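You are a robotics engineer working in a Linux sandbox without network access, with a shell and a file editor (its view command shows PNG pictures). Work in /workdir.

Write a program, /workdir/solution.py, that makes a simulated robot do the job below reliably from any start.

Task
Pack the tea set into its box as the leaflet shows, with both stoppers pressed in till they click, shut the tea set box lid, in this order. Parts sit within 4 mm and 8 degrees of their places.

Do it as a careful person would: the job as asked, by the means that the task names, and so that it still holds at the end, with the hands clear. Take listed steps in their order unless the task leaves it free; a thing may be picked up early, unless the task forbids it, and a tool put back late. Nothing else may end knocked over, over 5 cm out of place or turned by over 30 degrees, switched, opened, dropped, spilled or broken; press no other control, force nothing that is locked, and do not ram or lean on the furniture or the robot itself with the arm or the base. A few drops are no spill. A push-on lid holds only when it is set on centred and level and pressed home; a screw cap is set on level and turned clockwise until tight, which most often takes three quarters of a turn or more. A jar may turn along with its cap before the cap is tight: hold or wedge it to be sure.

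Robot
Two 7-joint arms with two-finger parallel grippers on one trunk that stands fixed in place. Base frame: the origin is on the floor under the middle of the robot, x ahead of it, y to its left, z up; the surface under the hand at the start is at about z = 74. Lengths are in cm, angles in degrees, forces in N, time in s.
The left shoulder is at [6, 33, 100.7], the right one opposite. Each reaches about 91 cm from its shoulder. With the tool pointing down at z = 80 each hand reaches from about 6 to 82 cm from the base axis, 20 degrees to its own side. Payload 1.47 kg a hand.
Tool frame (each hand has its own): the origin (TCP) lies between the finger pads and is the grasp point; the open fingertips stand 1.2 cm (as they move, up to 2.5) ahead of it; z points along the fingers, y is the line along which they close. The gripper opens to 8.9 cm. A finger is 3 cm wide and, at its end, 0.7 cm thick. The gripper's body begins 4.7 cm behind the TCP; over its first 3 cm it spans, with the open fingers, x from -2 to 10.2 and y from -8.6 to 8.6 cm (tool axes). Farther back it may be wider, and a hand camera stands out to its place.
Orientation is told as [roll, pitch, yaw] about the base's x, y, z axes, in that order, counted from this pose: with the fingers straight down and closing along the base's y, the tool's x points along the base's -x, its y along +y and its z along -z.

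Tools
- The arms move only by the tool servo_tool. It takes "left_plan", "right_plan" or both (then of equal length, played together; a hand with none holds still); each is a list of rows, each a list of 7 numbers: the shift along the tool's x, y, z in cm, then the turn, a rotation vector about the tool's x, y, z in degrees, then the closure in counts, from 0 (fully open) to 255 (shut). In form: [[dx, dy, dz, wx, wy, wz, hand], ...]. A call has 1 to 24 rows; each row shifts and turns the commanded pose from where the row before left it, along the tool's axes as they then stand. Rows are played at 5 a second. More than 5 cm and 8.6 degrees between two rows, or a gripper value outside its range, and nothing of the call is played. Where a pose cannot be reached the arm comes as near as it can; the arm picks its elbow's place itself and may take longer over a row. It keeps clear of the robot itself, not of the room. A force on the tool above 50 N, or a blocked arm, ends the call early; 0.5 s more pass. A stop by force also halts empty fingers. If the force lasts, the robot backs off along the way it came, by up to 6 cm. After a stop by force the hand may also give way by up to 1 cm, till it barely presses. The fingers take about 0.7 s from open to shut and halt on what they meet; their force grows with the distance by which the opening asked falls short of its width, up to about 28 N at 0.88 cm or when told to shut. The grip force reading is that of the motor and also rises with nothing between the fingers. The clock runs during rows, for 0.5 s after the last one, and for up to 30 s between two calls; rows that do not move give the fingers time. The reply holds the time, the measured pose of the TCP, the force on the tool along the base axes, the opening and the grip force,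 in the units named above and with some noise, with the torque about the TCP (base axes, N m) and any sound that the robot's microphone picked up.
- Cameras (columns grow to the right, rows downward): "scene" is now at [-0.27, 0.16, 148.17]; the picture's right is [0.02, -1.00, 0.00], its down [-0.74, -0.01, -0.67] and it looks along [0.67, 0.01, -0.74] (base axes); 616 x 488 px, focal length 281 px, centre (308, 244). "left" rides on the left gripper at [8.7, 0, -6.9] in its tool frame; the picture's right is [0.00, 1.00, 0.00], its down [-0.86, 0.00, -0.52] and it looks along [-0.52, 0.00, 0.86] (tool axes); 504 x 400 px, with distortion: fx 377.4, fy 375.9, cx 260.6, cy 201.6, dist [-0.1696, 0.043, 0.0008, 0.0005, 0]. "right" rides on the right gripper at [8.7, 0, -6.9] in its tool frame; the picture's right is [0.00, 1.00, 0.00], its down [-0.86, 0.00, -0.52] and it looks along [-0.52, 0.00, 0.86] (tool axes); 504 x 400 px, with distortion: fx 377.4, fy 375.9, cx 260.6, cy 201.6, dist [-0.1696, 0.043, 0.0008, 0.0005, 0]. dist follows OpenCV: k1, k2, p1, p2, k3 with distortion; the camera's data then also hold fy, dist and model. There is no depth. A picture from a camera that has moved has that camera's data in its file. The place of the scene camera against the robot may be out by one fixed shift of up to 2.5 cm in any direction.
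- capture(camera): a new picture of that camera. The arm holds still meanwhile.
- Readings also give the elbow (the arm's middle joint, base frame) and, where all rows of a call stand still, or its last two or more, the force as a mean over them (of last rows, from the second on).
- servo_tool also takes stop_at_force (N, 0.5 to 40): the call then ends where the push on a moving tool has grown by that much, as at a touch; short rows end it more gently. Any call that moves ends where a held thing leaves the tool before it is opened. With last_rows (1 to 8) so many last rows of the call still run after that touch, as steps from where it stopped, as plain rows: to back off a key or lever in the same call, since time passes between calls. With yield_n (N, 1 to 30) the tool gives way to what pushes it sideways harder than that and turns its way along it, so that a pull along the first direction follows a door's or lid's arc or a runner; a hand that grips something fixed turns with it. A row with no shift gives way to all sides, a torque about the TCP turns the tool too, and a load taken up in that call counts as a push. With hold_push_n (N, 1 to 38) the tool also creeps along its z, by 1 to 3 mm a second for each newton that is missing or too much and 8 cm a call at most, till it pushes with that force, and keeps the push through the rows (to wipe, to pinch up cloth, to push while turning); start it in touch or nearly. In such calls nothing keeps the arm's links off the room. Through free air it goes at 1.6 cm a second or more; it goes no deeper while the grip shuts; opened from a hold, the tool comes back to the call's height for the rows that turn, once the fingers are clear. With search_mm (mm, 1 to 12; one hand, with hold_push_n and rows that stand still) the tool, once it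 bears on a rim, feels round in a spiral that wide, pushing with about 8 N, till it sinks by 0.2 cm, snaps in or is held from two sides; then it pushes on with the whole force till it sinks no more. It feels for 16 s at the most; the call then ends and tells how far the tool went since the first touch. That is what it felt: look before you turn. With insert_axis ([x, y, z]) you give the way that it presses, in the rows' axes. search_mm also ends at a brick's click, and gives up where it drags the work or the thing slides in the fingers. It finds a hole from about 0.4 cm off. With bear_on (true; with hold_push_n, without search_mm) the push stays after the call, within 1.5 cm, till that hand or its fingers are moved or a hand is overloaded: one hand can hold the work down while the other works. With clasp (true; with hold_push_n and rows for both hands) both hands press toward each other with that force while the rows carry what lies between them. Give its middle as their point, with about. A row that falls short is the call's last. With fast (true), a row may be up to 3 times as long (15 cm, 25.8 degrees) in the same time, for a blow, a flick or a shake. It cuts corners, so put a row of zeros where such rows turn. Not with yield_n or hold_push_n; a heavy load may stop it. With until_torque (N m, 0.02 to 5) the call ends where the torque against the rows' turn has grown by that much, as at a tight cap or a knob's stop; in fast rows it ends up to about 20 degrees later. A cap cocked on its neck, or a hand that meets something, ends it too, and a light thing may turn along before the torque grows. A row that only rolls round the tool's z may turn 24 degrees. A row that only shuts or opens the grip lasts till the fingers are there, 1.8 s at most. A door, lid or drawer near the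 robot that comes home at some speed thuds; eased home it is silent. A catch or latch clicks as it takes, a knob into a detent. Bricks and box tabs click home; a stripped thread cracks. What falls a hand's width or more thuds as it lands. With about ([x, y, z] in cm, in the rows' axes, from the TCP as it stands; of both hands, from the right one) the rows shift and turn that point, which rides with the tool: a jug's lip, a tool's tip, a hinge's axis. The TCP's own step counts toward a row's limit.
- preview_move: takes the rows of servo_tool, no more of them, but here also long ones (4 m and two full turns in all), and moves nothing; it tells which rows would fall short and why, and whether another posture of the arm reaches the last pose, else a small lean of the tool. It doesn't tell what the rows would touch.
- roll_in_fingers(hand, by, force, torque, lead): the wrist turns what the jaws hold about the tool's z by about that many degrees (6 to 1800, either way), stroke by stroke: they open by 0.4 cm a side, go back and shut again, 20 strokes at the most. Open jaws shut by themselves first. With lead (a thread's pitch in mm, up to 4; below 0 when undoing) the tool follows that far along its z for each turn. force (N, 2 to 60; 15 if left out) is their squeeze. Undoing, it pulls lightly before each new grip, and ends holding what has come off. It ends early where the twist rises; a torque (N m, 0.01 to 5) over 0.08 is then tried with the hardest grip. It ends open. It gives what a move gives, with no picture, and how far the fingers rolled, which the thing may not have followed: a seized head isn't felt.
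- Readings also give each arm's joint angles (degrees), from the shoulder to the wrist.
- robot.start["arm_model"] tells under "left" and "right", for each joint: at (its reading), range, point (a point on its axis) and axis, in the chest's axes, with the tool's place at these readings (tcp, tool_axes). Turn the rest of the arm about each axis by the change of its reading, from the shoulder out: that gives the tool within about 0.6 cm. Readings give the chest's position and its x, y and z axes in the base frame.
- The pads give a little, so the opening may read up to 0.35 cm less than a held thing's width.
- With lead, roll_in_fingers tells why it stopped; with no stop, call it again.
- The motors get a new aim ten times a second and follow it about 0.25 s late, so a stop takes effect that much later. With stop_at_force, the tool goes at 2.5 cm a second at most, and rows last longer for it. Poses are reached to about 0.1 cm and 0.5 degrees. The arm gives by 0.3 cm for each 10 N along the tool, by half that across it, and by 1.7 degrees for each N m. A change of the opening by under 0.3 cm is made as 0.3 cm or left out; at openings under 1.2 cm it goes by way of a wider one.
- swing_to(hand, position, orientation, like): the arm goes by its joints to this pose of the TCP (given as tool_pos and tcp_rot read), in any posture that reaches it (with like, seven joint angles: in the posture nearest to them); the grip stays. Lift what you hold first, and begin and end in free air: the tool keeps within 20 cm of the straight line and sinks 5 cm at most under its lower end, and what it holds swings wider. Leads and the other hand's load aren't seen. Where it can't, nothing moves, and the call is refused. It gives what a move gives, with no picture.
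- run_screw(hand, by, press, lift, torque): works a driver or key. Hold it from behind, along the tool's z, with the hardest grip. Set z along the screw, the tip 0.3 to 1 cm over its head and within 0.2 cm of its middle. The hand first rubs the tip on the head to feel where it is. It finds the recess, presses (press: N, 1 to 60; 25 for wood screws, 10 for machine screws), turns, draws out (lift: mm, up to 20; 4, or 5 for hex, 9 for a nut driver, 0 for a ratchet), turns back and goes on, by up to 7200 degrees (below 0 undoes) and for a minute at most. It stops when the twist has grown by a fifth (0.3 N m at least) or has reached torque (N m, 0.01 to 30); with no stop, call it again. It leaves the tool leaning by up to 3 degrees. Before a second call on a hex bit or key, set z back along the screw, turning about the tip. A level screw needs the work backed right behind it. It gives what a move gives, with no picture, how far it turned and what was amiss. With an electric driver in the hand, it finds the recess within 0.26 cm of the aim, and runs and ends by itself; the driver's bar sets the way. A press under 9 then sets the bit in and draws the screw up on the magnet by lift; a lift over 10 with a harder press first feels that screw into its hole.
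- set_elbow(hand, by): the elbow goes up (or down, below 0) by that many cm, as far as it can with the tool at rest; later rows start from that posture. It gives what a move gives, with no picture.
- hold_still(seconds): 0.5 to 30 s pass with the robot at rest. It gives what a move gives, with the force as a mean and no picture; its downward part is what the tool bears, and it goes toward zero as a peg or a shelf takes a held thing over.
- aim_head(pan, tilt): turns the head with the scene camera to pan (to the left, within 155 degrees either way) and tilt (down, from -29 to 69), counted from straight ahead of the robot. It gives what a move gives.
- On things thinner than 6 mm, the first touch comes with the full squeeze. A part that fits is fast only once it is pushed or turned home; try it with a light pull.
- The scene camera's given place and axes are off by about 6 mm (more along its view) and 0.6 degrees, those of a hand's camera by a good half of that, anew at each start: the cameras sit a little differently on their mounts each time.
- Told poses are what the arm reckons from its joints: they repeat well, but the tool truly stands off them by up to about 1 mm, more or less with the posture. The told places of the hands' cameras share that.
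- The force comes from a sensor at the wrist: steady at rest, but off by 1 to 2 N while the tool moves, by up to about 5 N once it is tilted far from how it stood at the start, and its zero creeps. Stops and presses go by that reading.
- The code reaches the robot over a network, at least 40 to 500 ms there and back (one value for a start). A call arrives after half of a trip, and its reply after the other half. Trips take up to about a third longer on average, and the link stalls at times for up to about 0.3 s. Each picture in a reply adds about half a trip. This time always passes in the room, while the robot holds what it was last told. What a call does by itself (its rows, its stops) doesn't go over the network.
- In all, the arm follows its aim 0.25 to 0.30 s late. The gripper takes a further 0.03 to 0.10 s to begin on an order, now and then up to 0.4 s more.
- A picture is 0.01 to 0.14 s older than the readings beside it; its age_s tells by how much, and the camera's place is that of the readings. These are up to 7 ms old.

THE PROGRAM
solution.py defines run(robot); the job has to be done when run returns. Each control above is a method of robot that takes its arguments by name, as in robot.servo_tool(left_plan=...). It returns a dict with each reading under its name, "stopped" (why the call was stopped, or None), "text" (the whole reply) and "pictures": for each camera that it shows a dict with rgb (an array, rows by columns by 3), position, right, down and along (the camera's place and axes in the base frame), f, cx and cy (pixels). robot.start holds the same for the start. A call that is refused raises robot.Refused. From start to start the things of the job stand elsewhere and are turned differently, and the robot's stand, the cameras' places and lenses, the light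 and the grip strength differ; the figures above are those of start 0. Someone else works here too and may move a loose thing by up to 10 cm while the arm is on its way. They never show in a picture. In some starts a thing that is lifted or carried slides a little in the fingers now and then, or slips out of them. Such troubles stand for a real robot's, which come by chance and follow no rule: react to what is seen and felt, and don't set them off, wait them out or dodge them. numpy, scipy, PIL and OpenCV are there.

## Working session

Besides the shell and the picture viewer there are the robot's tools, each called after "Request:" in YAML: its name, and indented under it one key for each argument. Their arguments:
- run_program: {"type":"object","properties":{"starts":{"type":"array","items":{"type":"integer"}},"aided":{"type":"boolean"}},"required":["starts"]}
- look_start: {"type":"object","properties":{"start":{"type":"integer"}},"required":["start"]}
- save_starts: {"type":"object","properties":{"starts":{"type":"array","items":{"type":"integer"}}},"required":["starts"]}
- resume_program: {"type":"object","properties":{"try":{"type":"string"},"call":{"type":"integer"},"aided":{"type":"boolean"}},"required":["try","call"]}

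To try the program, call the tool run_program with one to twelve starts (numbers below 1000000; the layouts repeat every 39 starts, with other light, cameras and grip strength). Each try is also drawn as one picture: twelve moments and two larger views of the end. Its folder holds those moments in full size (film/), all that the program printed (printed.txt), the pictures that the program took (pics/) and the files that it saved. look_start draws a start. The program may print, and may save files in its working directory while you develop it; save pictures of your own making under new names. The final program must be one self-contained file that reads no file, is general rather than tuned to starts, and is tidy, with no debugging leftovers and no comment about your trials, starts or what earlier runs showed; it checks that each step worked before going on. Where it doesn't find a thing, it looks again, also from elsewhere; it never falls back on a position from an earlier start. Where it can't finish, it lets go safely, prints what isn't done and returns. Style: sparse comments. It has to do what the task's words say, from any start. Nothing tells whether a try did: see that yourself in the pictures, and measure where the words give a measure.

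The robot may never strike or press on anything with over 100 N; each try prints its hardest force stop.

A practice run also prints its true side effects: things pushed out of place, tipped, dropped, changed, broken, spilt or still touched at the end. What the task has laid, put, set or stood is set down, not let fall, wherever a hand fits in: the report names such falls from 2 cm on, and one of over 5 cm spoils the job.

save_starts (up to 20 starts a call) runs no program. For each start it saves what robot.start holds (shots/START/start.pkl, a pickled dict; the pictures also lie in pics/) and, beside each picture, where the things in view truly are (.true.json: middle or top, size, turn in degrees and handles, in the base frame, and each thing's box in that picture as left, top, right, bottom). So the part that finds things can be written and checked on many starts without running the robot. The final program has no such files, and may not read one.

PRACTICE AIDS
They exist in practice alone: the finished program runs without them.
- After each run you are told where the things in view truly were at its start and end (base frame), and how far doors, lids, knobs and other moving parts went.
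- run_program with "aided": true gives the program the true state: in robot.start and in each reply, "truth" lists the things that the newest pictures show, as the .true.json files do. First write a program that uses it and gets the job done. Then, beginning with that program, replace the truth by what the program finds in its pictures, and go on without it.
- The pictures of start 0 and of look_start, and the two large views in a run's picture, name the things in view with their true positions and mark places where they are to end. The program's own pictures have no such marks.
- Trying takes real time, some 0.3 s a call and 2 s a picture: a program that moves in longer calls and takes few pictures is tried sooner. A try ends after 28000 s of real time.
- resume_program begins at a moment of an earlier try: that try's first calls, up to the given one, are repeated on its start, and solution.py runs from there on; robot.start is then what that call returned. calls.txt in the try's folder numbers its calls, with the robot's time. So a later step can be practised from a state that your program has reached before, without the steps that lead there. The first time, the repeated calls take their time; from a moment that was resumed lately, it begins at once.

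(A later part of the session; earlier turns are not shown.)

```bash
cd /workdir; cat src/b_arm.py src/d_scene.py src/e_world.py
```

```text
# ---------------------------------------------------------------- the arms

CAMERA = np.array([[0, -0.856, -0.517, 8.7], [1, 0, 0, 0], [0, -0.517, 0.856, -6.9], [0, 0, 0, 1]])


def tip_ahead(opening):
    return float(np.interp(opening, [0, 1.88, 3.68, 5.4, 7.2, OPEN], [2.45, 2.52, 2.45, 2.21, 1.8, 1.21]))


def finger_balls(opening):
    """Balls (x, y, z, radius) that fill both fingers, in the tool frame."""
    y, tip = opening / 2, tip_ahead(opening)
    elbow = np.array([np.interp(opening, [0, 3.7, OPEN], [4.0, 5.6, 7.4]), tip - 7.6])
    knuckle = np.array([y + 1.2, tip - 4.7])
    balls = [(x, y + 0.35, tip - h, 0.38) for x in (-1.25, 0, 1.25) for h in (0.35, 1.3, 2.4, 3.6)]
    balls += [(x, y + 0.85, tip - h, 0.42) for x in (-0.5, 0.5) for h in (1.25, 2.2, 3.2)]
    balls += [(x, *knuckle, 1.0) for x in (-0.6, 0.6)]
    balls += [(0, *(knuckle + elbow) / 2, 1.5), (0, *elbow, 1.7)]
    return np.r_[balls, np.multiply(balls, [1, -1, 1, 1])]


BODY_BALLS = np.array([(0.2, y, -7.2, 3.1) for y in (-2.6, 0, 2.6)] +
                      [(0, y, z, 4.0) for y in (-1.4, 1.4) for z in (-10.5, -13.5)] +
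                      [(0, 0, z, 4.9) for z in (-17, -21, -25)] +
                      [(-4.6, 0, -9.3, 2.4), (-4.6, 0, -11.2, 2.4), (9.2, 0, -8.5, 2.5), (6.3, 0, -10.5, 1.6)])


class Chain:
    """Kinematics of one arm, solved for the posture with the elbow up."""

    def __init__(self, start, side):
        model = start['arm_model'][side]
        chest = frame(start['chest position'])
        chest[:3, :3] = np.transpose(start['chest axes'])
        self.rest, self.range = np.radians(model['at']), np.radians(model['range'])
        self.points = apply(chest, model['point'])
        self.axes = np.array(model['axis']) @ chest[:3, :3].T
        self.axes /= norm(self.axes)[:, None]
        self.cross = np.array([np.cross(np.eye(3), a) for a in self.axes])
        self.tcp = apply(chest, model['tcp'])
        self.tool = Rotation.from_matrix(chest[:3, :3] @ np.transpose(model['tool_axes'])).as_matrix()
        self.shoulder = self.points[0]

    def forward(self, q):
        turn = (q - self.rest)[..., None, None]
        steps = np.eye(3) + np.sin(turn) * self.cross + (1 - np.cos(turn)) * (self.cross @ self.cross)
        R, t = np.tile(np.eye(3), (len(q), 1, 1)), np.zeros((len(q), 3))
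        points, axes = np.empty((2, len(q), 7, 3))
        for i in range(7):
            points[:, i], axes[:, i] = R @ self.points[i] + t, R @ self.axes[i]
            R = R @ steps[:, i]
            t = points[:, i] - R @ self.points[i]
        return R @ self.tcp + t, R @ self.tool, points, axes

    def azimuth(self, states):
        wrist = backed_off(states, 24.7)[..., :3] - self.shoulder
        return np.degrees(np.arctan2(wrist[..., 1], np.maximum(wrist[..., 0], 3)))

    def unwound(self, states):
        """The same states, with the heading that the last joint can reach without a full turn."""
        states, azimuth = np.array(states, float), self.azimuth(states)
        states[..., 3] = azimuth + wrap(states[..., 3] - azimuth)
        return states

    def guess(self, states, T):
        upper, fore, offset = 29.77, 35.12, 7.6
        azimuth = self.azimuth(states)
        wrist = T[:, :3, 3] - 24.7 * T[:, :3, 2] - self.shoulder
        lean = np.arctan2(T[:, 0, 2] * cos(azimuth) + T[:, 1, 2] * sin(azimuth), -T[:, 2, 2])
        out, up = norm(wrist[:, :2]) - offset * np.cos(lean), wrist[:, 2] - offset * np.sin(lean)
        d = np.clip(np.hypot(out, up), 14, 64)
        q = np.zeros((len(T), 7))
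        q[:, 0] = np.radians(azimuth) * self.axes[0, 2]
        q[:, 1] = np.arctan2(out, up) - np.arccos((upper**2 + d**2 - fore**2) / (2 * upper * d)) - 0.177
        q[:, 3] = np.pi + 0.4 - np.arccos((upper**2 + fore**2 - d**2) / (2 * upper * fore))
        q[:, 5] = np.pi - lean - q[:, 1] - q[:, 3]
        q[:, 6] = np.radians(azimuth - states[:, 3]) * np.sign(self.axes[6] @ self.tool[:, 2])
        return q

    def solve(self, states):
        """Joint angles for the states, and whether each is well within the arm's range."""
        T = tool_frame(states)
        q = self.guess(states, T)
        for _ in range(10):
            tcp, R, points, axes = self.forward(q)
            error = np.c_[(T[:, :3, 3] - tcp) / 30,
                          Rotation.from_matrix(T[:, :3, :3] @ R.transpose(0, 2, 1)).as_rotvec()]
            if np.abs(error).max() < 1e-3:
                break
            J = np.concatenate([np.cross(axes, tcp[:, None] - points) / 30, axes], 2)
            J[:, 2] = 0
            step = np.linalg.solve(J @ J.transpose(0, 2, 1) + 5e-4 * np.eye(7), J @ error[..., None])[..., 0]
            q += step * np.minimum(1, 0.5 / (np.abs(step).max(1, keepdims=True) + 1e-9))
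        inside = (q > self.range[:, 0] + 0.12) & (q < self.range[:, 1] - 0.12)
        return q, (norm(error) < 0.005) & inside.all(1) & (q[:, 3] > 0.62)

    def balls(self, q):
        """Balls along the upper arm, forearm and wrist."""
        points = self.forward(q)[2]
        share = np.linspace(0, 1, 8)[:, None]
        centres = np.concatenate([points[:, None, 1] + share[3:] * (points[:, None, 3] - points[:, None, 1]),
                                  points[:, None, 3] + share[1:] * (points[:, None, 5] - points[:, None, 3])], 1)
        return centres, np.full(centres.shape[1], 6.5)

    def sweep(self, a, b):
        """Joint angles and tool poses on a swing from one (joints, pose) to another."""
        count = 2 + int(norm((b[0] - a[0]) * [70, 70, 50, 55, 30, 30, 14]) / 1.5)
        share = np.linspace(0, 1, count)[:, None]
        q = a[0] + share * (b[0] - a[0])
        tcp, R = self.forward(q)[:2]
        poses = np.tile(np.eye(4), (count, 1, 1))
        poses[:, :3, :3] = R
        poses[:, :3, 3] = tcp + (1 - share) * (a[1][:3, 3] - tcp[0]) + share * (b[1][:3, 3] - tcp[-1])
        return q, poses


class Arm:
    def __init__(self, robot, side):
        self.robot, self.side, self.reading = robot, side, robot.start
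        self.chain = Chain(robot.start, side)
        self.home = np.array([28, 48 * SIDES[side], 112, 10 * SIDES[side], 10.0])
        self.aimed, self.opening, self.load = self.pose, OPEN, None
        self.eye, self.balance, self.wide_view = np.zeros(6), np.zeros(2), None

    def read(self, name):
        return np.array(self.reading[f'{self.side}_{name}'], float)

    @property
    def pose(self):
        T = frame(self.read('tool_pos'))
        T[:3, :3] = Rotation.from_euler('xyz', self.read('tcp_rot'), degrees=True).as_matrix() @ DOWN
        return T

    @property
    def state(self):
        T = self.pose
        return self.chain.unwound([*T[:3, 3], bearing(T[:2, 1]) + 90, np.degrees(np.arctan2(T[2, 0], -T[2, 2]))])

    @property
    def posture(self):
        return np.radians(self.read('joint angles')), self.pose

    def posture_at(self, state):
        return self.chain.solve(state[None])[0][0], tool_frame(state)

    def balls(self, posture):
        """The room that the arm takes up."""
        links, radii = self.chain.balls(posture[0][None])
        hand = np.r_[BODY_BALLS, [(0, y, -2, 4) for y in (-2.5, 2.5)]]
        return np.r_[np.c_[links[0], radii + 1.5], np.c_[apply(posture[1], hand[:, :3]), hand[:, 3] + 1.5]]

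    def swing(self, posture):
        """Move by the joints, or in rows along the same path. Gives the reason if the move was stopped."""
        joints, T = posture
        try:
            self.reading = self.robot.swing_to(
                hand=self.side, position=T[:3, 3].tolist(), like=np.degrees(joints).tolist(),
                orientation=Rotation.from_matrix(T[:3, :3] @ DOWN).as_euler('xyz', degrees=True).tolist())
        except self.robot.Refused:
            return self.follow(np.r_[self.chain.sweep(self.posture, posture)[1][1:], [T]])
        self.aimed = self.pose if self.reading['stopped'] else T
        return self.reading['stopped']

    def play(self, rows, **options):
        closure = float(np.clip(255 * (1 - self.opening / OPEN), 0, 255))
        plan = [[*map(float, row), closure] for row in rows]
        self.reading = self.robot.servo_tool(**{f'{self.side}_plan': plan}, **options)
        if self.reading['stopped']:
            self.aimed = self.pose
        return self.reading['stopped']

    def follow(self, poses, **options):
        """Move through the poses. Gives the reason if the move was stopped."""
        for first in range(0, len(poses), 23):
            rows = []
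            for goal in poses[first:first + 23]:
                row = twist(inverse(self.aimed) @ goal)
                rows.append(row / max(1, norm(row[:3]) / 4.9, norm(row[3:]) / 8.5))
                self.aimed = self.aimed @ frame(rows[-1][:3], rows[-1][3:])
            if stopped := self.play(rows + [np.zeros(6)], **options):
                return stopped
            if norm(twist(inverse(self.aimed) @ self.pose) * [1, 1, 1, 0.2, 0.2, 0.2]) > 0.6:
                self.aimed = self.pose
        return None

    def line(self, goal, step=1.0, **options):
        return self.follow(tool_frame(between(self.state, self.chain.unwound(goal), step, 4)), **options)

    def align(self, goal):
        """Come to rest exactly at the goal."""
        for _ in range(2):
            if stopped := self.line(goal):
                return stopped
            if norm(twist(inverse(self.aimed) @ self.pose) * [1, 1, 1, 0.1, 0.1, 0.1]) < 0.05:
                break
            self.play(np.zeros((1, 6)))
            self.aimed = self.pose
        return None

    def grip(self, opening):
        if abs(opening - self.opening) > 0.01:
            self.opening = opening
            self.play(np.zeros((1, 6)))

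    def heard(self, sound):
        return any(line.startswith('heard') and sound in line for line in self.reading['text'].splitlines())

    def look(self):
        view = View(self.robot.capture(camera=self.side)['pictures'][self.side], self.balance)
        view.mount(self.eye)
        balls = finger_balls(float(self.read('opening')))
        view.cover_balls(apply(self.pose, balls[:, :3]), balls[:, 3] + 0.15)
        return view


# ---------------------------------------------------------------- the scene from the head

def box_solids(box, angle):
    """What of the box blocks the view."""
    lid, length, wall = lid_frame(box, angle), 2 * HALF_Y, 0.45
    across, deep = (-HALF_X, HALF_X), (0, LID_DEPTH)
    return [cuboid(box, across, (-HALF_Y, HALF_Y), (0, FOAM - 0.7)),
            cuboid(lid, across, (0, length), (LID_DEPTH - wall, LID_DEPTH)),
            cuboid(lid, across, (0, wall), deep), cuboid(lid, across, (length - wall, length), deep),
            cuboid(lid, (-HALF_X, wall - HALF_X), (0, length), deep),
            cuboid(lid, (HALF_X - wall, HALF_X), (0, length), deep)]


def box_corners(box, angle):
    return (apply(box, grid((-HALF_X, HALF_X), (-HALF_Y, HALF_Y), (0, RIM))),
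            apply(lid_frame(box, angle), grid((-HALF_X, HALF_X), (0, 2 * HALF_Y), (0, LID_DEPTH))))


def find_box(view):
    """The pose at which the open box best covers the picture's red and yellow, and how well."""
    tone = view.tone
    mask = ((tone[..., 0] < -0.45) | (tone[..., 1] > 0.5)) & (tone[..., 2] > 3.4)
    labels, count = ndimage.label(ndimage.binary_opening(mask, iterations=2))
    yellow = np.bincount(labels[tone[..., 1] > 0.6], minlength=count + 2)[1:]
    red = np.bincount(labels[tone[..., 0] < -0.6], minlength=count + 2)[1:]
    mask = ndimage.binary_fill_holes(labels == np.minimum(yellow, red).argmax() + 1)
    if not mask.any():
        return frame(), 0.0
    middle = view.point_at(np.argwhere(mask).mean(0)[::-1], TABLE + 8)[0]

    def mismatch(x):
        drawn = np.zeros(mask.shape, np.uint8)
        for corners in box_corners(frame((x[0], x[1], TABLE), x[2]), LID_OPEN):
            view.paint(corners, drawn)
        return -np.count_nonzero(mask & drawn) / np.count_nonzero(mask | drawn)

    seeds = [np.array([middle[0] + 7 * sin(a), middle[1] - 7 * cos(a), a]) for a in range(0, 360, 30)]
    best = min((minimize(mismatch, x, method='Nelder-Mead',
                         options=dict(initial_simplex=x + np.diag([4, 4, 12, 0])[:, :3], xatol=0.1, fatol=0.002))
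                for x in seeds), key=lambda result: result.fun)
    return frame((*best.x[:2], TABLE), best.x[2]), -best.fun


def find_table(view, box):
    """Where the table ends toward the robot and on the left."""
    def darkening(points, columns):
        light = np.median(view.sample(view.project(points), outside=0)[:, 2].reshape(-1, columns), 1)
        return ((light[:-4] - light[4:]) * (light[4:] > 0)).argmax() + 2

    xs, ys = np.arange(box[0, 3] - 10, 12, -0.5), np.arange(box[1, 3] + 22, box[1, 3] + 65, 0.5)
    front = xs[darkening(grid(xs, np.linspace(-40, 35, 40), [TABLE]), 40)]
    return front, ys[darkening(grid(ys, front + np.linspace(2, 25, 20), [TABLE])[:, [1, 0, 2]], 20)]


def find_leaflet(view, box, back):
    """The leaflet that stands along the table's back: with its y toward the wall."""
    edges = outline(LEAFLET, 2)
    best = np.array([back - 13, box[1, 3], -90])
    for steps in ((np.arange(-5, 4.1), np.arange(-62, 63), (-3, 0, 3)), [np.arange(-1.5, 1.6, 0.5)] * 3):
        options = best + grid(*steps)
        poses = np.array([frame((x, y, TABLE), a) for x, y, a in options])
        pixels, normals = on_screen(view, edges, poses)
        inside, outside = view.sample(pixels - 1.5 * normals), view.sample(pixels + 1.5 * normals)
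        step = np.clip(inside[..., 2] - outside[..., 2], -0.05, 0.2) * (norm(inside[..., :2]) < 0.15)
        step[(norm(inside[..., :2]) > 0.4) | (norm(outside[..., :2]) > 0.4)] = 0.03
        best = options[np.nan_to_num(step).mean(1).argmax()]
    return frame((*best[:2], TABLE), best[2])


# ---------------------------------------------------------------- what is known of the table

class World:
    SHAPE = (100, 150)
    CORNER = np.array([15, -75])

    def __init__(self):
        self.box, self.angle, self.parts = frame(), LID_OPEN, []
        self.cells = grid(*map(np.arange, self.SHAPE), [TABLE]) + [*self.CORNER, 0]
        self.seen = np.zeros(len(self.cells))
        self.bare = np.zeros(len(self.cells), bool)
        self.clutter = np.full(self.SHAPE, 99.0)

    def furnish(self, scene):
        self.front, self.left = find_table(scene, self.box)
        back = self.front + TABLE_DEPTH
        self.leaflet = find_leaflet(scene, self.box, back)
        # The strip beyond the leaflet, where other leaflets stand, is kept clear as well.
        along = (-22, 90) if self.leaflet[1, 3] < self.box[1, 3] else (-90, 22)
        self.standing = [cuboid(self.leaflet @ frame(LEAFLET[0] * [0, 1, 0], (-30, 0, 0)), along, (-0.7, 20), (0, 31.5))]
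        self.room = [cuboid(frame(), (self.front, back), (-150, self.left), (0, TABLE)),
                     cuboid(frame(), (back - 1, 200), (-200, 200), (0, 250))]

    def solids(self):
        return box_solids(self.box, self.angle) + self.standing

    def on_table(self, points, margin=0.0):
        """Whether points lie on the open table, off the box and the leaflet."""
        local, behind = apply(inverse(self.box), points), apply(inverse(self.leaflet), points)
        return ((points[..., 0] > self.front + margin) & (points[..., 0] < self.front + TABLE_DEPTH - 4)
                & (points[..., 1] < self.left - margin) & (points[..., 1] > self.box[1, 3] - 62)
                & ((np.abs(local[..., 0]) > HALF_X + margin) | (np.abs(local[..., 1]) > HALF_Y + margin))
                & ((np.abs(behind[..., 0]) > 21) | (behind[..., 1] < -9 - margin)))

    def loose(self, kind=None):
        return [part for part in self.parts if part.seat is None and kind in (None, part.kind)]

    def filling(self, seat):
        return next((part for part in self.parts if part.seat is seat), None)

    def missing(self):
        return Counter(seat.kind for seat in SEATS) - Counter(part.kind for part in self.parts)

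    def seat_pose(self, seat):
        host = next((s for s in SEATS if s.kind is seat.host), None)
        return (self.seat_pose(host) if host else self.box) @ frame(seat.at)

    def set_box(self, box):
        for part in self.parts:
            if part.seat:
                part.pose = box @ inverse(self.box) @ part.pose
        self.box = box

    def gaps(self, centres, radii, others, ignore=None):
        """For each set of balls, its least distance from anything in the room."""
        rim = [cuboid(self.box, x, y, (0, RIM)) for x, y in (
            ((-HALF_X, HALF_X), (-HALF_Y, 0.4 - HALF_Y)), ((-HALF_X, 0.4 - HALF_X), (-HALF_Y, HALF_Y)),
            ((HALF_X - 0.4, HALF_X), (-HALF_Y, HALF_Y)))]
        foam = cuboid(self.box, (-HALF_X, HALF_X), (-HALF_Y, HALF_Y), (0, FOAM))
        gap = np.full(centres.shape[:-1], np.inf)
        for planes in self.solids()[1:] + self.room + rim + [foam]:
            d = np.maximum(centres @ planes[:, :3].T - planes[:, 3], 0)
            gap = np.minimum(gap, np.einsum('...i,...i', d, d))
        gap = np.sqrt(gap)
        low = centres[..., 2] - radii < TABLE + 15
        points = centres[low]
        index = np.clip((points[:, :2] - self.CORNER).round().astype(int), 0, np.subtract(self.SHAPE, 1))
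        near = np.hypot(self.clutter[tuple(index.T)], np.maximum(points[:, 2] - TABLE - 4.6, 0))
        for part in self.parts:
            for x, r, _, top in part.kind.columns if part is not ignore else ():
                d = points - apply(part.pose, (x, 0, top))
                near = np.minimum(near, np.hypot(np.maximum(np.hypot(d[:, 0], d[:, 1]) - r, 0), np.maximum(d[:, 2], 0)))
        gap[low] = np.minimum(gap[low], near)
        lower, upper = centres.min((0, 1)), centres.max((0, 1))
        for ball in others[norm(others[:, :3] - np.clip(others[:, :3], lower, upper)) < others[:, 3] + 10]:
            d = centres - ball[:3]
            gap = np.minimum(gap, np.sqrt(np.einsum('...i,...i', d, d)) - ball[3])
        return (gap - radii).min(-1)

    def in_view(self, view, cells):
        """Whether a part at each of these places would show well."""
        shown = view.depth(cells) < 48
        for offset in circle(2.2, 1.5, 4):
            shown[shown] = view.shows(cells[shown] + offset)
        return shown

    def note(self, view):
        """Enter what a picture shows: the parts on the table, and where it is bare."""
        patches, found = blobs(view), []
        for options, kind in detect(view, [patch for patch in patches if self.on_table(patch[1])]):
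            at = options[kind][1][:3, 3]
            if self.on_table(at, 0.5):
                part = min(self.loose(), key=lambda p: norm(p.at - at), default=None)
                if part is None or norm(part.at - at) > 2.5:
                    part = Part(kind, options[kind][1])
                    self.parts.append(part)
                self.update(part, view, options)
                found.append(part)
        for part in self.loose():
            if (part not in found and self.on_table(part.at) and self.in_view(view, part.at[None])[0]
                    and view.scale(part.at) > 0.4 * part.weight and likeness(view, part.kind, part.pose)[0] < 0.15):
                self.forget(part, 14)
        credit = self.in_view(view, self.cells) * 1.0
        for _, point, _ in patches:
            if all(norm(part.at - point) > part.kind.radius + 3 for part in self.parts):
                credit[norm(self.cells - point) < 3] *= 0.4
        self.seen += credit
        self.bare |= view.shows(self.cells) & (norm(view.sample(view.project(self.cells))[:, :2]) < 0.09)
        for part in self.loose():
            for x, r, _, top in part.kind.columns:
                self.bare |= norm(self.cells - apply(part.pose, (x, 0, 0))) < r + 1.5 + 0.5 * top
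        taken = ndimage.binary_opening((self.on_table(self.cells, 1.5) & ~self.bare).reshape(self.SHAPE), np.ones((3, 3)))
        taken[0, 0] = True
        self.clutter = np.maximum(ndimage.distance_transform_edt(~taken) - 1, 0)

    def update(self, part, view, options):
        weight = max(option[2] for option in options.values())**2 * float(view.scale(part.at))
        for kind, (score, _, _) in options.items():
            part.votes[kind] = part.votes.get(kind, 0) + score * weight**2
        kind = max(part.votes, key=part.votes.get)
        if kind not in options:
            return
        pose = options[kind][1]
        if kind is not part.kind or norm(pose[:3, 3] - part.at) > 1.2:
            part.kind, part.weight, part.turn_weight = kind, 0, 0
        if weight > 0.8 * part.weight:
            part.pose, part.weight = frame(pose[:3, 3], yaw_of(pose if kind is SCOOP else part.pose)), weight
        if len(kind.marks):
            turned, clarity = turn_of(view, kind, pose)
            if clarity * weight > part.turn_weight:
                part.pose, part.turn_weight = frame(part.at, yaw_of(turned)), clarity * weight

    def forget(self, part, radius):
        """The part is not where it was: the table around has to be looked at again."""
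        if part in self.parts:
            self.parts.remove(part)
        self.seen[norm((self.cells - part.at)[:, :2]) < radius] = 0

    def free_spots(self, kind, part):
        """Places on the table with room for this kind, the roomiest and nearest first."""
        free = self.bare & self.on_table(self.cells, 1) & (self.seen >= 1)
        for other in self.parts:
            for x, r, _, _ in other.kind.columns if other is not part else ():
                free &= norm((self.cells - apply(other.pose, (x, 0, 0)))[:, :2]) > r
        local = apply(inverse(self.box), self.cells)
        free &= (np.abs(local[:, 0]) > HALF_X + 3) | (local[:, 1] < -HALF_Y - 3) | (local[:, 1] > 30)
        room = ndimage.distance_transform_edt(free.reshape(self.SHAPE)).ravel() - np.abs(kind.hull[:, 0]).max()
        cost = 0.25 * np.maximum(self.cells[:, 0] - 55, 0) + 0.03 * norm(self.cells - part.at) - np.minimum(room, 4)
        spots = []
        for i in np.flatnonzero(room > 1.5)[np.argsort(cost[room > 1.5])]:
            if len(spots) < 14 and all(norm(self.cells[i] - spot) > 9 for spot in spots):
                spots.append(self.cells[i])
        return spots
```

```bash
cd /workdir; cat src/f_plan.py
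```

```text
# ---------------------------------------------------------------- planning

HOVER = 4.0
TILTS = np.array([0, 12, 24, 36, 48, 60, -12.0])
TRUNK = np.array([(x, y, z, 8) for x, y in ((6, 33), (6, -33), (2, 0)) for z in (78, 88, 98)], float)
TAB = [(0, 23.55, 0.3)]
SIDE_WALLS = [(x, y, 1.3) for x in (0.22 - HALF_X, HALF_X - 0.22) for y in (10, 15)]


def hand_balls(opening, load):
    """The hand with what it holds, and with the leeway that each of its pieces needs."""
    balls = np.r_[finger_balls(opening), BODY_BALLS]
    balls[:, 3] += np.clip(0.12 * (-1 - balls[:, 2]), 0, 1)
    return np.r_[balls, np.c_[apply(load.pose, load.kind.hull), np.full(len(load.kind.hull), 0.05)]] if load else balls


def grip_state(kind, pose, heading, tilt):
    """Tool states at which the pads bear on the part at the height of its contact."""
    s, c = np.abs(sin(tilt)) + 1e-6, cos(tilt)
    h = np.maximum(kind.contact - kind.tips, 1.2 * s)
    x = np.minimum(h / (2 * s) - 1.5, 0) * np.sign(tilt)
    z = tip_ahead(kind.width) - np.where(h < 3 * s, h / 2, h - 1.5 * s) / c
    states = np.c_[np.zeros((len(tilt), 3)), heading, tilt]
    R = tool_frame(states)
    return shifted(states, apply(pose, (0, 0, kind.contact)) - R[:, :3, 0] * x[:, None] - R[:, :3, 2] * z[:, None])


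@dataclass
class Way:
    """How one arm takes a part and where it brings it."""
    cost: float
    arm: Arm
    kind: Kind
    take: np.ndarray
    put: np.ndarray
    short: float                # how far over its place the part has to be let go


@dataclass
class LidGrip:
    """A pinch on the lid's tab or side wall, about which the lid pivots as it swings."""
    cost: float
    arm: Arm
    anchor: tuple
    width: float
    stance: np.ndarray          # heading against the box, and the anchor's place across the pad
    angles: np.ndarray
    tilts: np.ndarray

    def state(self, box, angle):
        options = np.array([[*self.stance, np.interp(angle, self.angles, self.tilts)]])
        return self.arm.chain.unwound(pinch_states(box, angle, self.anchor, self.width, options)[0])

    def balls(self, box, angle):
        return self.arm.balls(self.arm.posture_at(self.state(box, angle)))


def pinch_states(box, angle, anchor, width, options):
    states = np.c_[np.zeros((len(options), 3)), yaw_of(box) + options[:, 0], options[:, 2]]
    R = tool_frame(states)
    return shifted(states, apply(lid_frame(box, angle), anchor) - R[:, :3, 0] * options[:, 1:2]
                   - R[:, :3, 2] * (tip_ahead(width) - 0.5))


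def grips_of(part):
    return (SCOOP, SCOOP_ASKEW) if part.kind is SCOOP else (part.kind,)


class Planner:
    def __init__(self, world, arms):
        self.world, self.arms = world, arms
        self.parked = {arm: arm.balls(arm.posture_at(arm.home)) for arm in arms}
        self.holds = {}         # the arms that hold the lid, with the room they take up
        self.random = np.random.default_rng(0)

    def robot_balls(self, arm):
        return np.vstack([TRUNK] + [taken for other, taken in {**self.parked, **self.holds}.items() if other is not arm])

    def hand_room(self, arm, poses, opening, load, ignore=None):
        balls = hand_balls(opening, load)
        return self.world.gaps(apply(poses, balls[:, :3]), balls[:, 3], self.robot_balls(arm), ignore)

    def link_room(self, arm, joints):
        return self.world.gaps(*arm.chain.balls(joints), self.robot_balls(arm)[len(TRUNK):]) - 1

    def room(self, arm, states, opening, load=None, ignore=None, least=0.0):
        """The clearance at each state, negative where it collides or is out of reach."""
        gap = self.hand_room(arm, tool_frame(states), opening, load, ignore)
        free = np.flatnonzero(gap > least)
        if len(free):
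            joints, reached = arm.chain.solve(states[free])
            gap[free] = np.where(reached, np.minimum(gap[free], self.link_room(arm, joints)), -1)
        return gap

    def route(self, arm, goal):
        """Postures from where the arm is to the goal, with a free swing from each to the next."""
        ends = np.array([arm.state, arm.chain.unwound(goal)])
        stops = [arm.posture, arm.posture_at(ends[1])]

        def clearance(joints, poses):
            return np.minimum(self.hand_room(arm, poses, arm.opening, arm.load), self.link_room(arm, joints))

        end_poses = np.array([stop[1] for stop in stops])
        slack = clearance(np.array([stop[0] for stop in stops]), end_poses) - 0.15

        def needed(poses):
            away = norm(((poses[:, None] - end_poses) * [4, 4, 4, 1]).reshape(len(poses), 2, 16))
            return np.minimum((slack + 0.15 * away).min(1), 1.5)

        def free(a, b):
            joints, poses = arm.chain.sweep(a, b)
            path = poses[:, :3, 3]
            return (norm(path - np.linspace(path[0], path[-1], len(path))).max() < 17
                    and path[:, 2].min() > min(path[0, 2], path[-1, 2]) - 4
                    and (clearance(joints, poses) > needed(poses)).all())

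        if free(*stops):
            return stops[1:]
        for count in (150, 600):
            states = self.waypoints(ends, count, arm.load is not None)
            states = states[self.room(arm, states, arm.opening, arm.load) > needed(tool_frame(states))]
            nodes = stops + list(zip(arm.chain.solve(states)[0], tool_frame(states)) if len(states) else ())
            joints, places = np.array([node[0] for node in nodes]), np.r_[ends, states][:, :3]
            length = np.abs(joints[:, None] - joints).max(2) + 0.02 * norm(places[:, None] - places)
            if arm.load:
                height = np.maximum(places[:, 2] - ends[0, 2] - 1, 0)
                length *= 1 + 0.1 * (height[:, None] + height)
            length += 0.8 * (length > 0)
            cost, known = length[0][:, None] + length + length[1], {}
            while len(known) < 2 * count and np.isfinite(cost.min()):
                i, j = np.unravel_index(cost.argmin(), cost.shape)
                for edge, blocked in (((0, i), i), ((j, 1), (slice(None), j)), ((i, j), (i, j))):
                    if edge not in known:
                        known[edge] = edge[0] == edge[1] or free(nodes[edge[0]], nodes[edge[1]])
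                    if not known[edge]:
                        cost[blocked] = np.inf
                        break
                else:
                    return [nodes[k] for k in dict.fromkeys((i, j, 1)) if k]
        raise Mishap('no free way for the hand')

    def waypoints(self, ends, count, level):
        share = self.random.random((count, 1))
        turned = np.clip(share + self.random.normal(0, 0.6, (count, 1)), 0, 1)
        nodes = ends[0] + np.c_[share, share, share, turned, turned] * (ends[1] - ends[0])
        noise = self.random.normal(size=(count, 5)) * self.random.choice([3, 8, 18], (count, 1))
        noise[:, 2] = np.abs(noise[:, 2]) * self.random.choice([0.2, 1.3], count)
        nodes += noise * [1, 1, 1, 2, 0 if level else 1]
        near = [move for end in ends for d in (1.5, 3, 5, 9, 15, 24, 34) for move in (shifted(end, UP * d), backed_off(end, d))]
        return np.r_[nodes, near]

    def grips(self, arm, kind, pose, part, may_drop):
        """For each heading and tilt: the tool state, its cost, and how far it has to stay above."""
        options = grid(list(kind.askew), TILTS)
        states = arm.chain.unwound(grip_state(kind, pose, yaw_of(pose) + options[:, 0], options[:, 1]))
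        cost, short = np.zeros((2, len(states)))
        for height in (HOVER, 2.5, 1.2, 0.6, 0.3, 0):
            alive = np.flatnonzero(np.isfinite(cost) & (short == 0))
            if len(alive):
                gap = self.room(arm, shifted(states[alive], UP * height), kind.gape, ignore=part)
                stop = (gap <= 0.08) & (height < 0.5) & may_drop
                short[alive[stop]] = height + 0.3
                cost[alive] += np.where(stop | (gap > 0.08), -0.3 * np.clip(gap, 0, 1.5), np.inf)
        wrist = norm(backed_off(states, 24.7)[:, :3] - arm.chain.shoulder)
        twist = np.abs(states[:, 3] - arm.chain.azimuth(states))
        cost += (0.025 * np.abs(options[:, 1]) + 2 * short + 0.08 * np.maximum(wrist - 58, 0)
                 + 0.02 * np.maximum(twist - 130, 0))
        shape = (-1, len(TILTS))
        return states.reshape(*shape, 5), cost.reshape(shape), short.reshape(shape)

    def way(self, part, target, arms, kind=None):
        """The best way to bring the part to the target pose in one grip, or None."""
        kind, ways = kind or part.kind, []
        askew = np.array(kind.askew)
        mismatch = np.where(wrap(askew[:, None] - askew, kind.period or 15) == 0, 0, np.inf)
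        for arm in arms:
            takes, taking, _ = self.grips(arm, kind, part.pose, part, False)
            if np.isfinite(taking).any():
                puts, putting, short = self.grips(arm, kind, target, part, kind not in STOPPERS)
                away = np.abs(takes - arm.state)
                taking += 0.002 * away[..., 3] + 0.3 * (away[..., 3:].max(-1) > 8) + 0.4 * (norm(arm.state - arm.home) < 5)
                cost = taking[:, None] + putting + mismatch[..., None] + 0.003 * np.abs(takes[:, None, :, 3] - puts[..., 3])
                a, b, t = np.unravel_index(cost.argmin(), cost.shape)
                if np.isfinite(cost[a, b, t]):
                    ways.append(Way(cost[a, b, t], arm, kind, takes[a, t], puts[b, t], short[b, t]))
        return min(ways, key=lambda way: way.cost, default=None)

    def taking_cost(self, part, arms):
        return min(self.grips(arm, kind, part.pose, part, False)[1].min() + 3 * (kind is SCOOP_ASKEW)
                   for arm in arms for kind in grips_of(part))

    def staging(self, part, arms, seat):
        """A place on the table to which these arms can bring the part, and from which it can be packed."""
        world = self.world
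        for kind in grips_of(part):
            takers = [arm for arm in arms if np.isfinite(self.grips(arm, kind, part.pose, part, False)[1]).any()]
            turns = range(0, kind.period, 45) or [0]
            for spot, turn in itertools.product(world.free_spots(kind, part) if takers else (), turns):
                target = frame(spot, yaw_of(world.box) + turn)
                if self.way(part, target, takers, kind):
                    with self.supposing(LID_OPEN, {}):
                        was, part.pose = part.pose, target
                        onward = self.way(part, world.seat_pose(seat), self.arms)
                        part.pose = was
                    if onward:
                        return target, kind
        return None

    @contextmanager
    def supposing(self, angle, holds):
        before = self.world.angle, self.holds
        self.world.angle, self.holds = angle, holds
        try:
            yield
        finally:
            self.world.angle, self.holds = before

    def lid_grip(self, arm, lowest, anchors):
        """The best way for this arm to lead the lid from where it is down to an angle, or None."""
        tilts, angles = np.arange(-20, 91, 4), np.linspace(self.world.angle, lowest, 10)
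        options = grid((90, -90), (-1.2, -0.95, -0.5, 0, 0.5, 0.95), tilts)
        grips = []
        for anchor in anchors:
            width = 0.45 if anchor[0] else TAB_WIDTH
            history, costs = [], options[:, 1].reshape(-1, len(tilts))**4 + 2 * bool(anchor[0])
            for angle in angles:
                states = arm.chain.unwound(pinch_states(self.world.box, angle, anchor, width, options))
                with self.supposing(angle, self.holds):
                    gap = self.room(arm, states, width + 1.6)
                    if not history:
                        gap[self.room(arm, backed_off(states, 3.5), width + 1.6) < 0.1] = -1
                reach = np.maximum(norm(backed_off(states, 24.7)[:, :3] - arm.chain.shoulder) - 58, 0)
                here = np.where(gap > 0.12, 0.015 * reach - 0.3 * np.minimum(gap, 0.5), np.inf).reshape(costs.shape)
                change = np.abs(tilts[:, None] - tilts)
                total = costs[:, None, :] + np.where(change < 13, 0.003 * change**2, np.inf)
                history.append(total.argmin(2))
                costs = total.min(2) + here
                if not np.isfinite(costs).any():
                    break
            else:
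                row, column = np.unravel_index(costs.argmin(), costs.shape)
                columns = [column]
                for choice in history[:0:-1]:
                    columns.append(choice[row, columns[-1]])
                grips.append(LidGrip(costs.min(), arm, anchor, width, options[row * len(tilts), :2], angles[::-1], tilts[columns]))
        return min(grips, key=lambda grip: grip.cost, default=None)

    def shutting(self):
        """Grips with the angles down to which they lead the lid: one hand, or one after the other."""
        direct = [grip for arm in self.arms if (grip := self.lid_grip(arm, 0, TAB))]
        if direct:
            return [(min(direct, key=lambda grip: grip.cost), 0)]
        relays = []
        for (one, other), angle in itertools.product(itertools.permutations(self.arms), (80, 60, 40)):
            if first := self.lid_grip(one, angle, SIDE_WALLS):
                with self.supposing(angle, {one: first.balls(self.world.box, angle)}):
                    if second := self.lid_grip(other, 0, TAB):
                        relays.append([(first, angle), (second, 0)])
        return min(relays, key=lambda relay: relay[0][0].cost + relay[1][0].cost, default=[])
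```

```bash
cd /workdir; cat src/g_job.py
```

```text
# ---------------------------------------------------------------- the job

class Packer:
    def __init__(self, robot):
        self.robot, self.world = robot, World()
        self.arms = [Arm(robot, side) for side in SIDES]
        self.planner = Planner(self.world, self.arms)
        self.grips = {}

    def free_arms(self):
        return [arm for arm in self.arms if arm not in self.planner.holds]

    # Moving and looking

    def go(self, arm, goal, opening=None):
        opening = opening or arm.opening
        arm.grip(min(opening, arm.opening))
        for posture in self.planner.route(arm, goal):
            stopped = arm.swing(posture)
            if stopped or norm(arm.pose[:3, 3] - posture[1][:3, 3]) > 1.5:
                raise Mishap(f'the {arm.side} hand did not arrive: {stopped}')
        arm.grip(opening)

    def park(self, arm):
        if norm(arm.state[:3] - arm.home[:3]) > 3:
            self.go(arm, arm.home)

    def travel(self, arm, goal, opening=None):
        for other in self.free_arms():
            if other is not arm:
                self.park(other)
        self.go(arm, goal, opening)

    def look(self, arm):
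        view = arm.look()
        view.solids = self.world.solids()
        for holder, balls in self.planner.holds.items():
            if holder is not arm:
                view.cover_balls(balls[:, :3], balls[:, 3] - 1.5)
        return view

    def viewpoints(self, arm, targets, distance):
        """Free states, at random, from which the hand's camera looks at the targets."""
        random = self.planner.random
        states = np.c_[np.zeros((len(targets), 3)), random.uniform(-180, 180, len(targets)),
                       random.choice([0, 15, 31, 31, 45, 60, 75], len(targets))]
        camera = tool_frame(states) @ CAMERA
        states = arm.chain.unwound(shifted(states, targets - distance * camera[:, :3, 2] - camera[:, :3, 3]))
        states = states[(states[:, 2] > TABLE + 11) & (np.abs(states[:, 3] - arm.chain.azimuth(states)) < 150)]
        return states[self.planner.room(arm, states, OPEN, least=3) > 3] if len(states) else states

    def imagine(self, arm, state):
        return arm.wide_view.but(pose=tool_frame(state) @ CAMERA, solids=self.world.solids())

    def look_from_head(self):
        """Find the open box with the head's camera, which is turned if it has to be."""
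        for aim in (None, (0, 45), (25, 45), (-25, 45), (0, 30)):
            if aim:
                self.robot.aim_head(pan=aim[0], tilt=aim[1])
            picture = self.robot.capture(camera='scene')['pictures']['scene']
            scene = View(picture, np.median(View(picture).tone[..., :2], (0, 1)))
            box, match = find_box(scene)
            if match > 0.75:
                return scene, box
        raise Mishap('the open box was not found')

    def prepare(self):
        for arm in self.arms[::-1]:
            arm.swing(arm.posture_at(arm.home))
            arm.wide_view = arm.look()
        scene, box = self.look_from_head()
        self.world.box = box
        self.world.furnish(scene)
        views = []
        for arm in self.arms:
            views += self.calibrate(arm)
            scene.pose = frame(self.world.box[:3, 3] - box[:3, 3]) @ scene.told
            self.world.furnish(scene)
        for view in views:
            view.solids = self.world.solids()
            self.world.note(view)

    def calibrate(self, arm):
        """Look at the box from several sides, to find both it and how the camera sits on the hand."""
        world, views, boxes, headings = self.world, [], [], []
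        for distance in (36, 21, 33, 21, 30, 36):
            targets = apply(world.box, self.planner.random.uniform((-9, -8, FOAM), (9, 3, FOAM), (400, 3)))
            edges = apply(world.box, BOX_EDGES[::8, 0])

            def merit(state):
                new = min((abs(wrap(state[3] - other)) for other in headings), default=0)
                return np.sqrt(self.imagine(arm, state).shows(edges).mean()) * (60 + new) - 0.3 * abs(state[4] - 20)

            state = max(self.viewpoints(arm, targets, distance), key=merit, default=None)
            if state is None:
                continue
            self.travel(arm, state, OPEN)
            view = self.look(arm)
            box, agree = find_pockets(view, world.box, 1.2 if views else 4.5)
            if agree > 0.4:
                world.box = box
                views.append(view)
                boxes.append(box)
                headings.append(state[3])
            if len(views) == 4:
                break
        if len(views) < 2:
            raise Mishap(f'the {arm.side} camera could not make out the box')
        arm.eye, world.box = fit_mount(views, boxes)
        around = apply(world.box, outline(rectangle(-23, 23, -16, 11, 0), 1, True)[:, 0])
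        tints = np.vstack([view.sample(view.project(around[view.shows(around)]))[:, :2] for view in views])
        arm.balance = np.nanmedian(tints, 0)
        for view in views:
            view.tone[..., :2] -= arm.balance
        return views

    def survey(self, enough, passes=1):
        """Look over the table till enough() holds or nothing is left to see."""
        world = self.world
        for _ in range(16):
            wanted = world.cells[(world.seen < passes) & world.on_table(world.cells, 2)][::3]
            if enough() or not len(wanted):
                break
            options = []
            for arm in self.free_arms():
                targets = self.planner.random.choice(wanted, 450)
                for state in self.viewpoints(arm, targets, 35 if passes == 1 else 27)[:90]:
                    effort = 150 + norm((state - arm.state) * [1, 1, 1, 0.2, 0.4]) + 0.7 * abs(state[4] - 31)
                    gain = world.in_view(self.imagine(arm, state), wanted).sum()
                    options.append((gain / effort, arm, state))
            merit, arm, state = max(options, key=lambda option: option[0], default=(0, None, None))
            if merit == 0:
                break
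            self.travel(arm, state, OPEN)
            world.note(self.look(arm))
        return enough()

    def refit_box(self, view, load=None):
        covered = view.covered.copy()
        for part in self.world.parts + [load] * bool(load):
            view.paint(apply(part.pose, part.kind.hull), covered, grow=3)
        box, agree = fit(view.but(covered=covered), lambda T: foam_edges(view, T), self.world.box,
                         (0.3, 0.3, 0.05, 0, 0, 0.3), (0.5, 0.25, 0.12), brighter_outside=True)
        if agree > 0.5:
            self.world.set_box(box)
        return agree > 0.5

    # Taking and putting

    def reach_for(self, part, target, arms, kind):
        """Bring a hand over the part and look at it from there. Gives the way to move it."""
        for looks in range(4):
            way = self.planner.way(part, target(), arms, kind)
            if way is None:
                raise Mishap(f'no grip for the {part.kind.name}')
            hover = shifted(way.take, UP * HOVER)
            near = norm((way.arm.state - hover) * [1, 1, 1, 0.06, 0.06]) < 1.5
            if not (near and looks):
                self.travel(way.arm, hover, way.kind.gape)
            if near and looks:
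                return way
            self.inspect(self.look(way.arm), part)
        raise Mishap(f'the {part.kind.name} does not stay put')

    def inspect(self, view, part):
        kind = part.kind
        if not self.world.on_table(part.at):
            part.pose, agree = fit_part(view, kind, part.pose, (0.5, 0.5, 0.3, 6, 6, 5 * bool(kind.period)),
                                        (0.5, 0.25, 0.12), marks=True)
            return
        options = judge(view, kind.colour, part.at + UP * kind.height / 2, yaw_of(part.pose))
        if options:
            part.weight = 0
            self.world.update(part, view, options)
        if kind not in options or options[kind][0] < 0.35:
            self.world.forget(part, 14)
            self.world.note(view)
        if part.kind is not kind or part not in self.world.parts:
            raise Mishap(f'the {kind.name} is not where it was seen')

    def take(self, part, way):
        arm, kind = way.arm, way.kind
        arm.align(shifted(way.take, UP * 3))
        if arm.line(way.take, 0.5, stop_at_force=6) and arm.state[2] > way.take[2] + 0.3:
            arm.line(shifted(way.take, UP * HOVER))
            raise Mishap(f'the fingers met something at the {kind.name}')
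        arm.grip(max(kind.width - 1.0, 0))
        width = float(arm.read('opening'))
        if not kind.width - 0.6 < width < kind.width + (0.5 if kind is part.kind else 4):
            arm.grip(kind.gape)
            arm.line(shifted(way.take, UP * HOVER))
            raise Mishap(f'the fingers missed the {kind.name}')
        tool = arm.pose
        across = (part.at - tool[:3, 3]) @ tool[:3, 1] * tool[:3, 1]
        turn = wrap(arm.state[3] - yaw_of(part.pose), 180) if kind is SCOOP else 0
        arm.load = Part(kind, inverse(tool) @ frame(-across) @ part.pose @ frame(turn=turn))
        self.world.parts.remove(part)
        if stopped := arm.line(shifted(way.take, UP * HOVER), 1.0):
            raise Mishap(f'lifting the {kind.name} was stopped: {stopped}')

    def sight_load(self, arm):
        """Measure how the held part sits in the fingers. Gives the picture and the part's pose."""
        view, tool, load = self.look(arm), arm.pose, arm.load
        width = float(arm.read('opening'))
        if width < load.kind.width - 0.75:
            raise Mishap(f'the {load.kind.name} slipped out of the fingers')
        tip = tip_ahead(width)
        fingers = [cuboid(tool, (-1.55, 1.55), y, (tip - 5, tip + 0.05))
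                   for y in ((width / 2, width / 2 + 1.3), (-width / 2 - 1.3, -width / 2))]
        close = view.but(covered=0 * view.covered, solids=fingers)
        pose, agree = fit_part(close, load.kind, tool @ load.pose, (0.4, 0.1, 0.4, 1, 4, 3 * bool(load.kind.period)),
                               (0.8, 0.4, 0.2, 0.1), marks=True, axes=frame(turn=arm.state[3]))
        if agree > 0.4:
            load.pose = inverse(tool) @ pose
        return view, Part(load.kind, tool @ load.pose)

    def aim(self, arm, target, heading):
        """The state at which the held part stands upright at the target."""
        held, period = arm.load.pose, arm.load.kind.period
        state = np.array([0, 0, 0, heading, np.degrees(np.arctan2(held[0, 2], -held[2, 2]))])
        if period:
            state[3] += wrap(yaw_of(target) - yaw_of(tool_frame(state) @ held), period)
        return shifted(state, target[:3, 3] - (tool_frame(state) @ held)[:3, 3])

    def put(self, way, seat):
        arm, world, kind = way.arm, self.world, way.kind
        for attempt in range(3):
            view, held = self.sight_load(arm)
            self.refit_box(view, held)
            target = world.seat_pose(seat)
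            if seat.host:
                host = next(part for part in world.parts if part.kind is seat.host)
                target[:2, 3] = apply(host.pose, seat.at)[:2]
            goal = self.aim(arm, target, way.put[3])
            lowest = max(goal[2] + 0.05, way.put[2] + way.short - (0.1 if way.short else 1))
            goal[2] = lowest
            entry = (1.0 if seat.host else FOAM - seat.at[2]) + 0.4 - way.short
            if stopped := arm.align(shifted(goal, UP * entry)):
                raise Mishap(f'lowering the {kind.name} was stopped: {stopped}')
            arm.line(goal, 0.25, stop_at_force=5)
            if arm.state[2] < goal[2] + 0.45:
                break
            arm.line(shifted(goal, UP * HOVER), 1.0)
        else:
            raise Mishap(f'the {kind.name} does not go into its place')
        clicked = arm.heard('snap')
        if kind in STOPPERS and not clicked:
            arm.line(shifted(goal, -UP * 0.9), 0.15, stop_at_force=17)
            clicked = arm.heard('snap')
        part = Part(kind, target, seat=seat)
        self.release(arm, part)
        return part, clicked

    def release(self, arm, part):
        arm.grip(arm.load.kind.gape)
        arm.load = None
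        self.world.parts.append(part)
        arm.line(shifted(arm.state, UP * HOVER), 1.0)

    def sits_well(self, arm, part):
        view, seat, kind = self.look(arm), part.seat, part.kind
        self.refit_box(view)
        pose, agree = fit_part(view, kind, part.pose, (0.4, 0.4, 0.15, 2, 2, 4 * bool(kind.period)),
                               (0.5, 0.25, 0.12), marks=True)
        off = inverse(self.world.seat_pose(seat)) @ pose
        part.pose = pose
        return agree > 0.4 and norm(off[:3, 3]) < 0.4 and lean_of(off) < 6 and abs(yaw_of(off)) < 6

    def pack(self, part, seat):
        way = self.reach_for(part, lambda: self.world.seat_pose(seat), self.free_arms(), part.kind)
        self.take(part, way)
        self.go(way.arm, shifted(way.put, UP * HOVER))
        part, clicked = self.put(way, seat)
        if not self.sits_well(way.arm, part) or (part.kind in STOPPERS and not clicked):
            print('doubt', part.kind.name, clicked)

    def stage(self, part, seat):
        """Move the part to a place on the table from which it can be packed."""
        staging = self.planner.staging(part, self.free_arms(), seat)
        if staging is None:
            return False
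        target, kind = staging
        way = self.reach_for(part, lambda: target, self.free_arms(), kind)
        self.take(part, way)
        self.go(way.arm, shifted(way.put, UP * HOVER))
        self.set_down(way.arm, part, way.put)
        return True

    def set_down(self, arm, part, goal):
        arm.line(shifted(goal, UP * 1.5), 1.0)
        arm.line(goal, 0.25, stop_at_force=3)
        pose = arm.pose @ arm.load.pose
        part.pose = frame([*pose[:2, 3], TABLE], yaw_of(pose) if part.kind.period else 0)
        part.weight = part.turn_weight = 0
        self.release(arm, part)
        self.world.note(self.look(arm))

    # The lid

    def take_lid(self, grip):
        arm, state = grip.arm, grip.state(self.world.box, self.world.angle)
        self.travel(arm, backed_off(state, 3.5), grip.width + 1.6)
        if arm.line(state, 0.5, stop_at_force=4):
            arm.line(backed_off(state, 3.5))
            raise Mishap('the fingers met something at the lid')
        arm.grip(max(grip.width - 0.35, 0))
        self.grips[arm] = grip
        self.planner.holds[arm] = arm.balls(arm.posture)

    def swing_lid(self, grip, angle):
        world, arm = self.world, grip.arm
        angles = between(np.full(5, world.angle), np.full(5, float(angle)), 5, 99)[:, 0]
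        if angle == 0:
            angles = np.r_[angles[angles > 8], 7, 5, 3.5, 2.2, 1.2, 0.4]
        stopped = arm.follow(tool_frame([grip.state(world.box, a) for a in angles]))
        world.angle = angle
        self.planner.holds[arm] = arm.balls(arm.posture)
        if stopped:
            raise Mishap(f'swinging the lid was stopped: {stopped}')

    def let_lid_go(self, grip):
        arm = grip.arm
        arm.grip(grip.width + 1.6)
        del self.planner.holds[arm], self.grips[arm]
        arm.line(backed_off(arm.state, 3.5), 1.0)

    @contextmanager
    def lid_held(self, grip, angle):
        self.take_lid(grip)
        self.swing_lid(grip, angle)
        try:
            yield
        finally:
            worker = self.free_arms()[0]
            self.recover(worker)
            self.park(worker)
            self.swing_lid(grip, LID_OPEN)
            self.let_lid_go(grip)

    def lid_holds(self):
        """Ways to hold the lid part way down: (grip, angle, the other arm)."""
        for (holder, worker), angle in itertools.product(itertools.permutations(self.arms), (20, 45, 70)):
            if grip := self.planner.lid_grip(holder, angle, TAB + SIDE_WALLS * (angle > 40)):
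                yield grip, angle, worker

    def seat_for(self, part):
        return next((seat for seat in SEATS if seat.kind is part.kind and not self.world.filling(seat)), None)

    def clear_behind_lid(self, wanted):
        """One hand holds the lid down while the other fetches what stands behind it."""
        planner, world = self.planner, self.world
        blocked = [part for part in world.loose() if self.seat_for(part)
                   and (part is wanted or planner.taking_cost(part, self.arms) == np.inf)]
        options = []
        for grip, angle, worker in self.lid_holds():
            with planner.supposing(angle, {grip.arm: grip.balls(world.box, angle)}):
                costs = {part: planner.taking_cost(part, [worker]) for part in blocked}
                if costs[wanted] < np.inf:
                    options.append((sum(min(cost, 5) for cost in costs.values()) + grip.cost, grip, angle, costs))
        for _, grip, angle, costs in sorted(options, key=lambda option: option[0]):
            worker = next(arm for arm in self.arms if arm is not grip.arm)
            with planner.supposing(angle, {grip.arm: grip.balls(world.box, angle)}):
                if not planner.staging(wanted, [worker], self.seat_for(wanted)):
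                    continue
            with self.lid_held(grip, angle):
                for part in sorted(blocked, key=costs.get):
                    if part in world.parts:
                        self.stage(part, self.seat_for(part))
            return True
        return False

    def shut(self):
        steps = self.planner.shutting()
        if not steps:
            raise Mishap('no grip on the lid')
        for grip, angle in steps:
            self.take_lid(grip)
            for other in [other for other in self.grips.values() if other is not grip]:
                self.let_lid_go(other)
                self.park(other.arm)
            self.swing_lid(grip, angle)
        self.let_lid_go(grip)

    # The whole

    def find(self, kind):
        """Loose parts of this kind; looks for them if none is known."""
        world = self.world

        def known():
            return bool(world.loose(kind))

        if not self.survey(known):
            for grip, angle, _ in list({hold[0].arm: hold for hold in list(self.lid_holds())[::-1]}.values()):
                if not known():
                    with self.lid_held(grip, angle):
                        self.survey(known)
        if not self.survey(known, 2):
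            world.seen[:] = 0
            self.survey(known)
        return world.loose(kind)

    def fill(self, seat):
        parts = self.find(seat.kind)
        if not parts:
            raise Mishap(f'no {seat.kind.name} was found')
        ways = {part: way for part in parts if (way := self.planner.way(part, self.world.seat_pose(seat), self.arms))}
        if ways:
            self.pack(min(ways, key=lambda part: ways[part].cost), seat)
        elif not any(self.stage(part, seat) or self.clear_behind_lid(part) for part in parts):
            raise Mishap(f'the {seat.kind.name} cannot be reached')

    def recover(self, arm):
        if arm.load:
            pose = arm.pose @ arm.load.pose
            self.world.forget(Part(arm.load.kind, pose), 20)
            arm.load = None
            arm.grip(OPEN)

    def work(self):
        world = self.world
        self.prepare()
        self.survey(lambda: not world.missing())
        tries = Counter()
        while True:
            packed = [part.kind for part in world.parts if part.seat]
            todo = [seat for seat in SEATS if not world.filling(seat) and tries[seat] < 5 and seat.host in [None] + packed]
            if not todo:
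                break
            tries[todo[0]] += 1
            try:
                self.fill(todo[0])
            except Mishap as mishap:
                print(f'{mishap}; looking again')
                for arm in self.arms:
                    self.recover(arm)
        self.shut()
        for arm in self.arms:
            self.park(arm)


def run(robot):
    Packer(robot).work()
```

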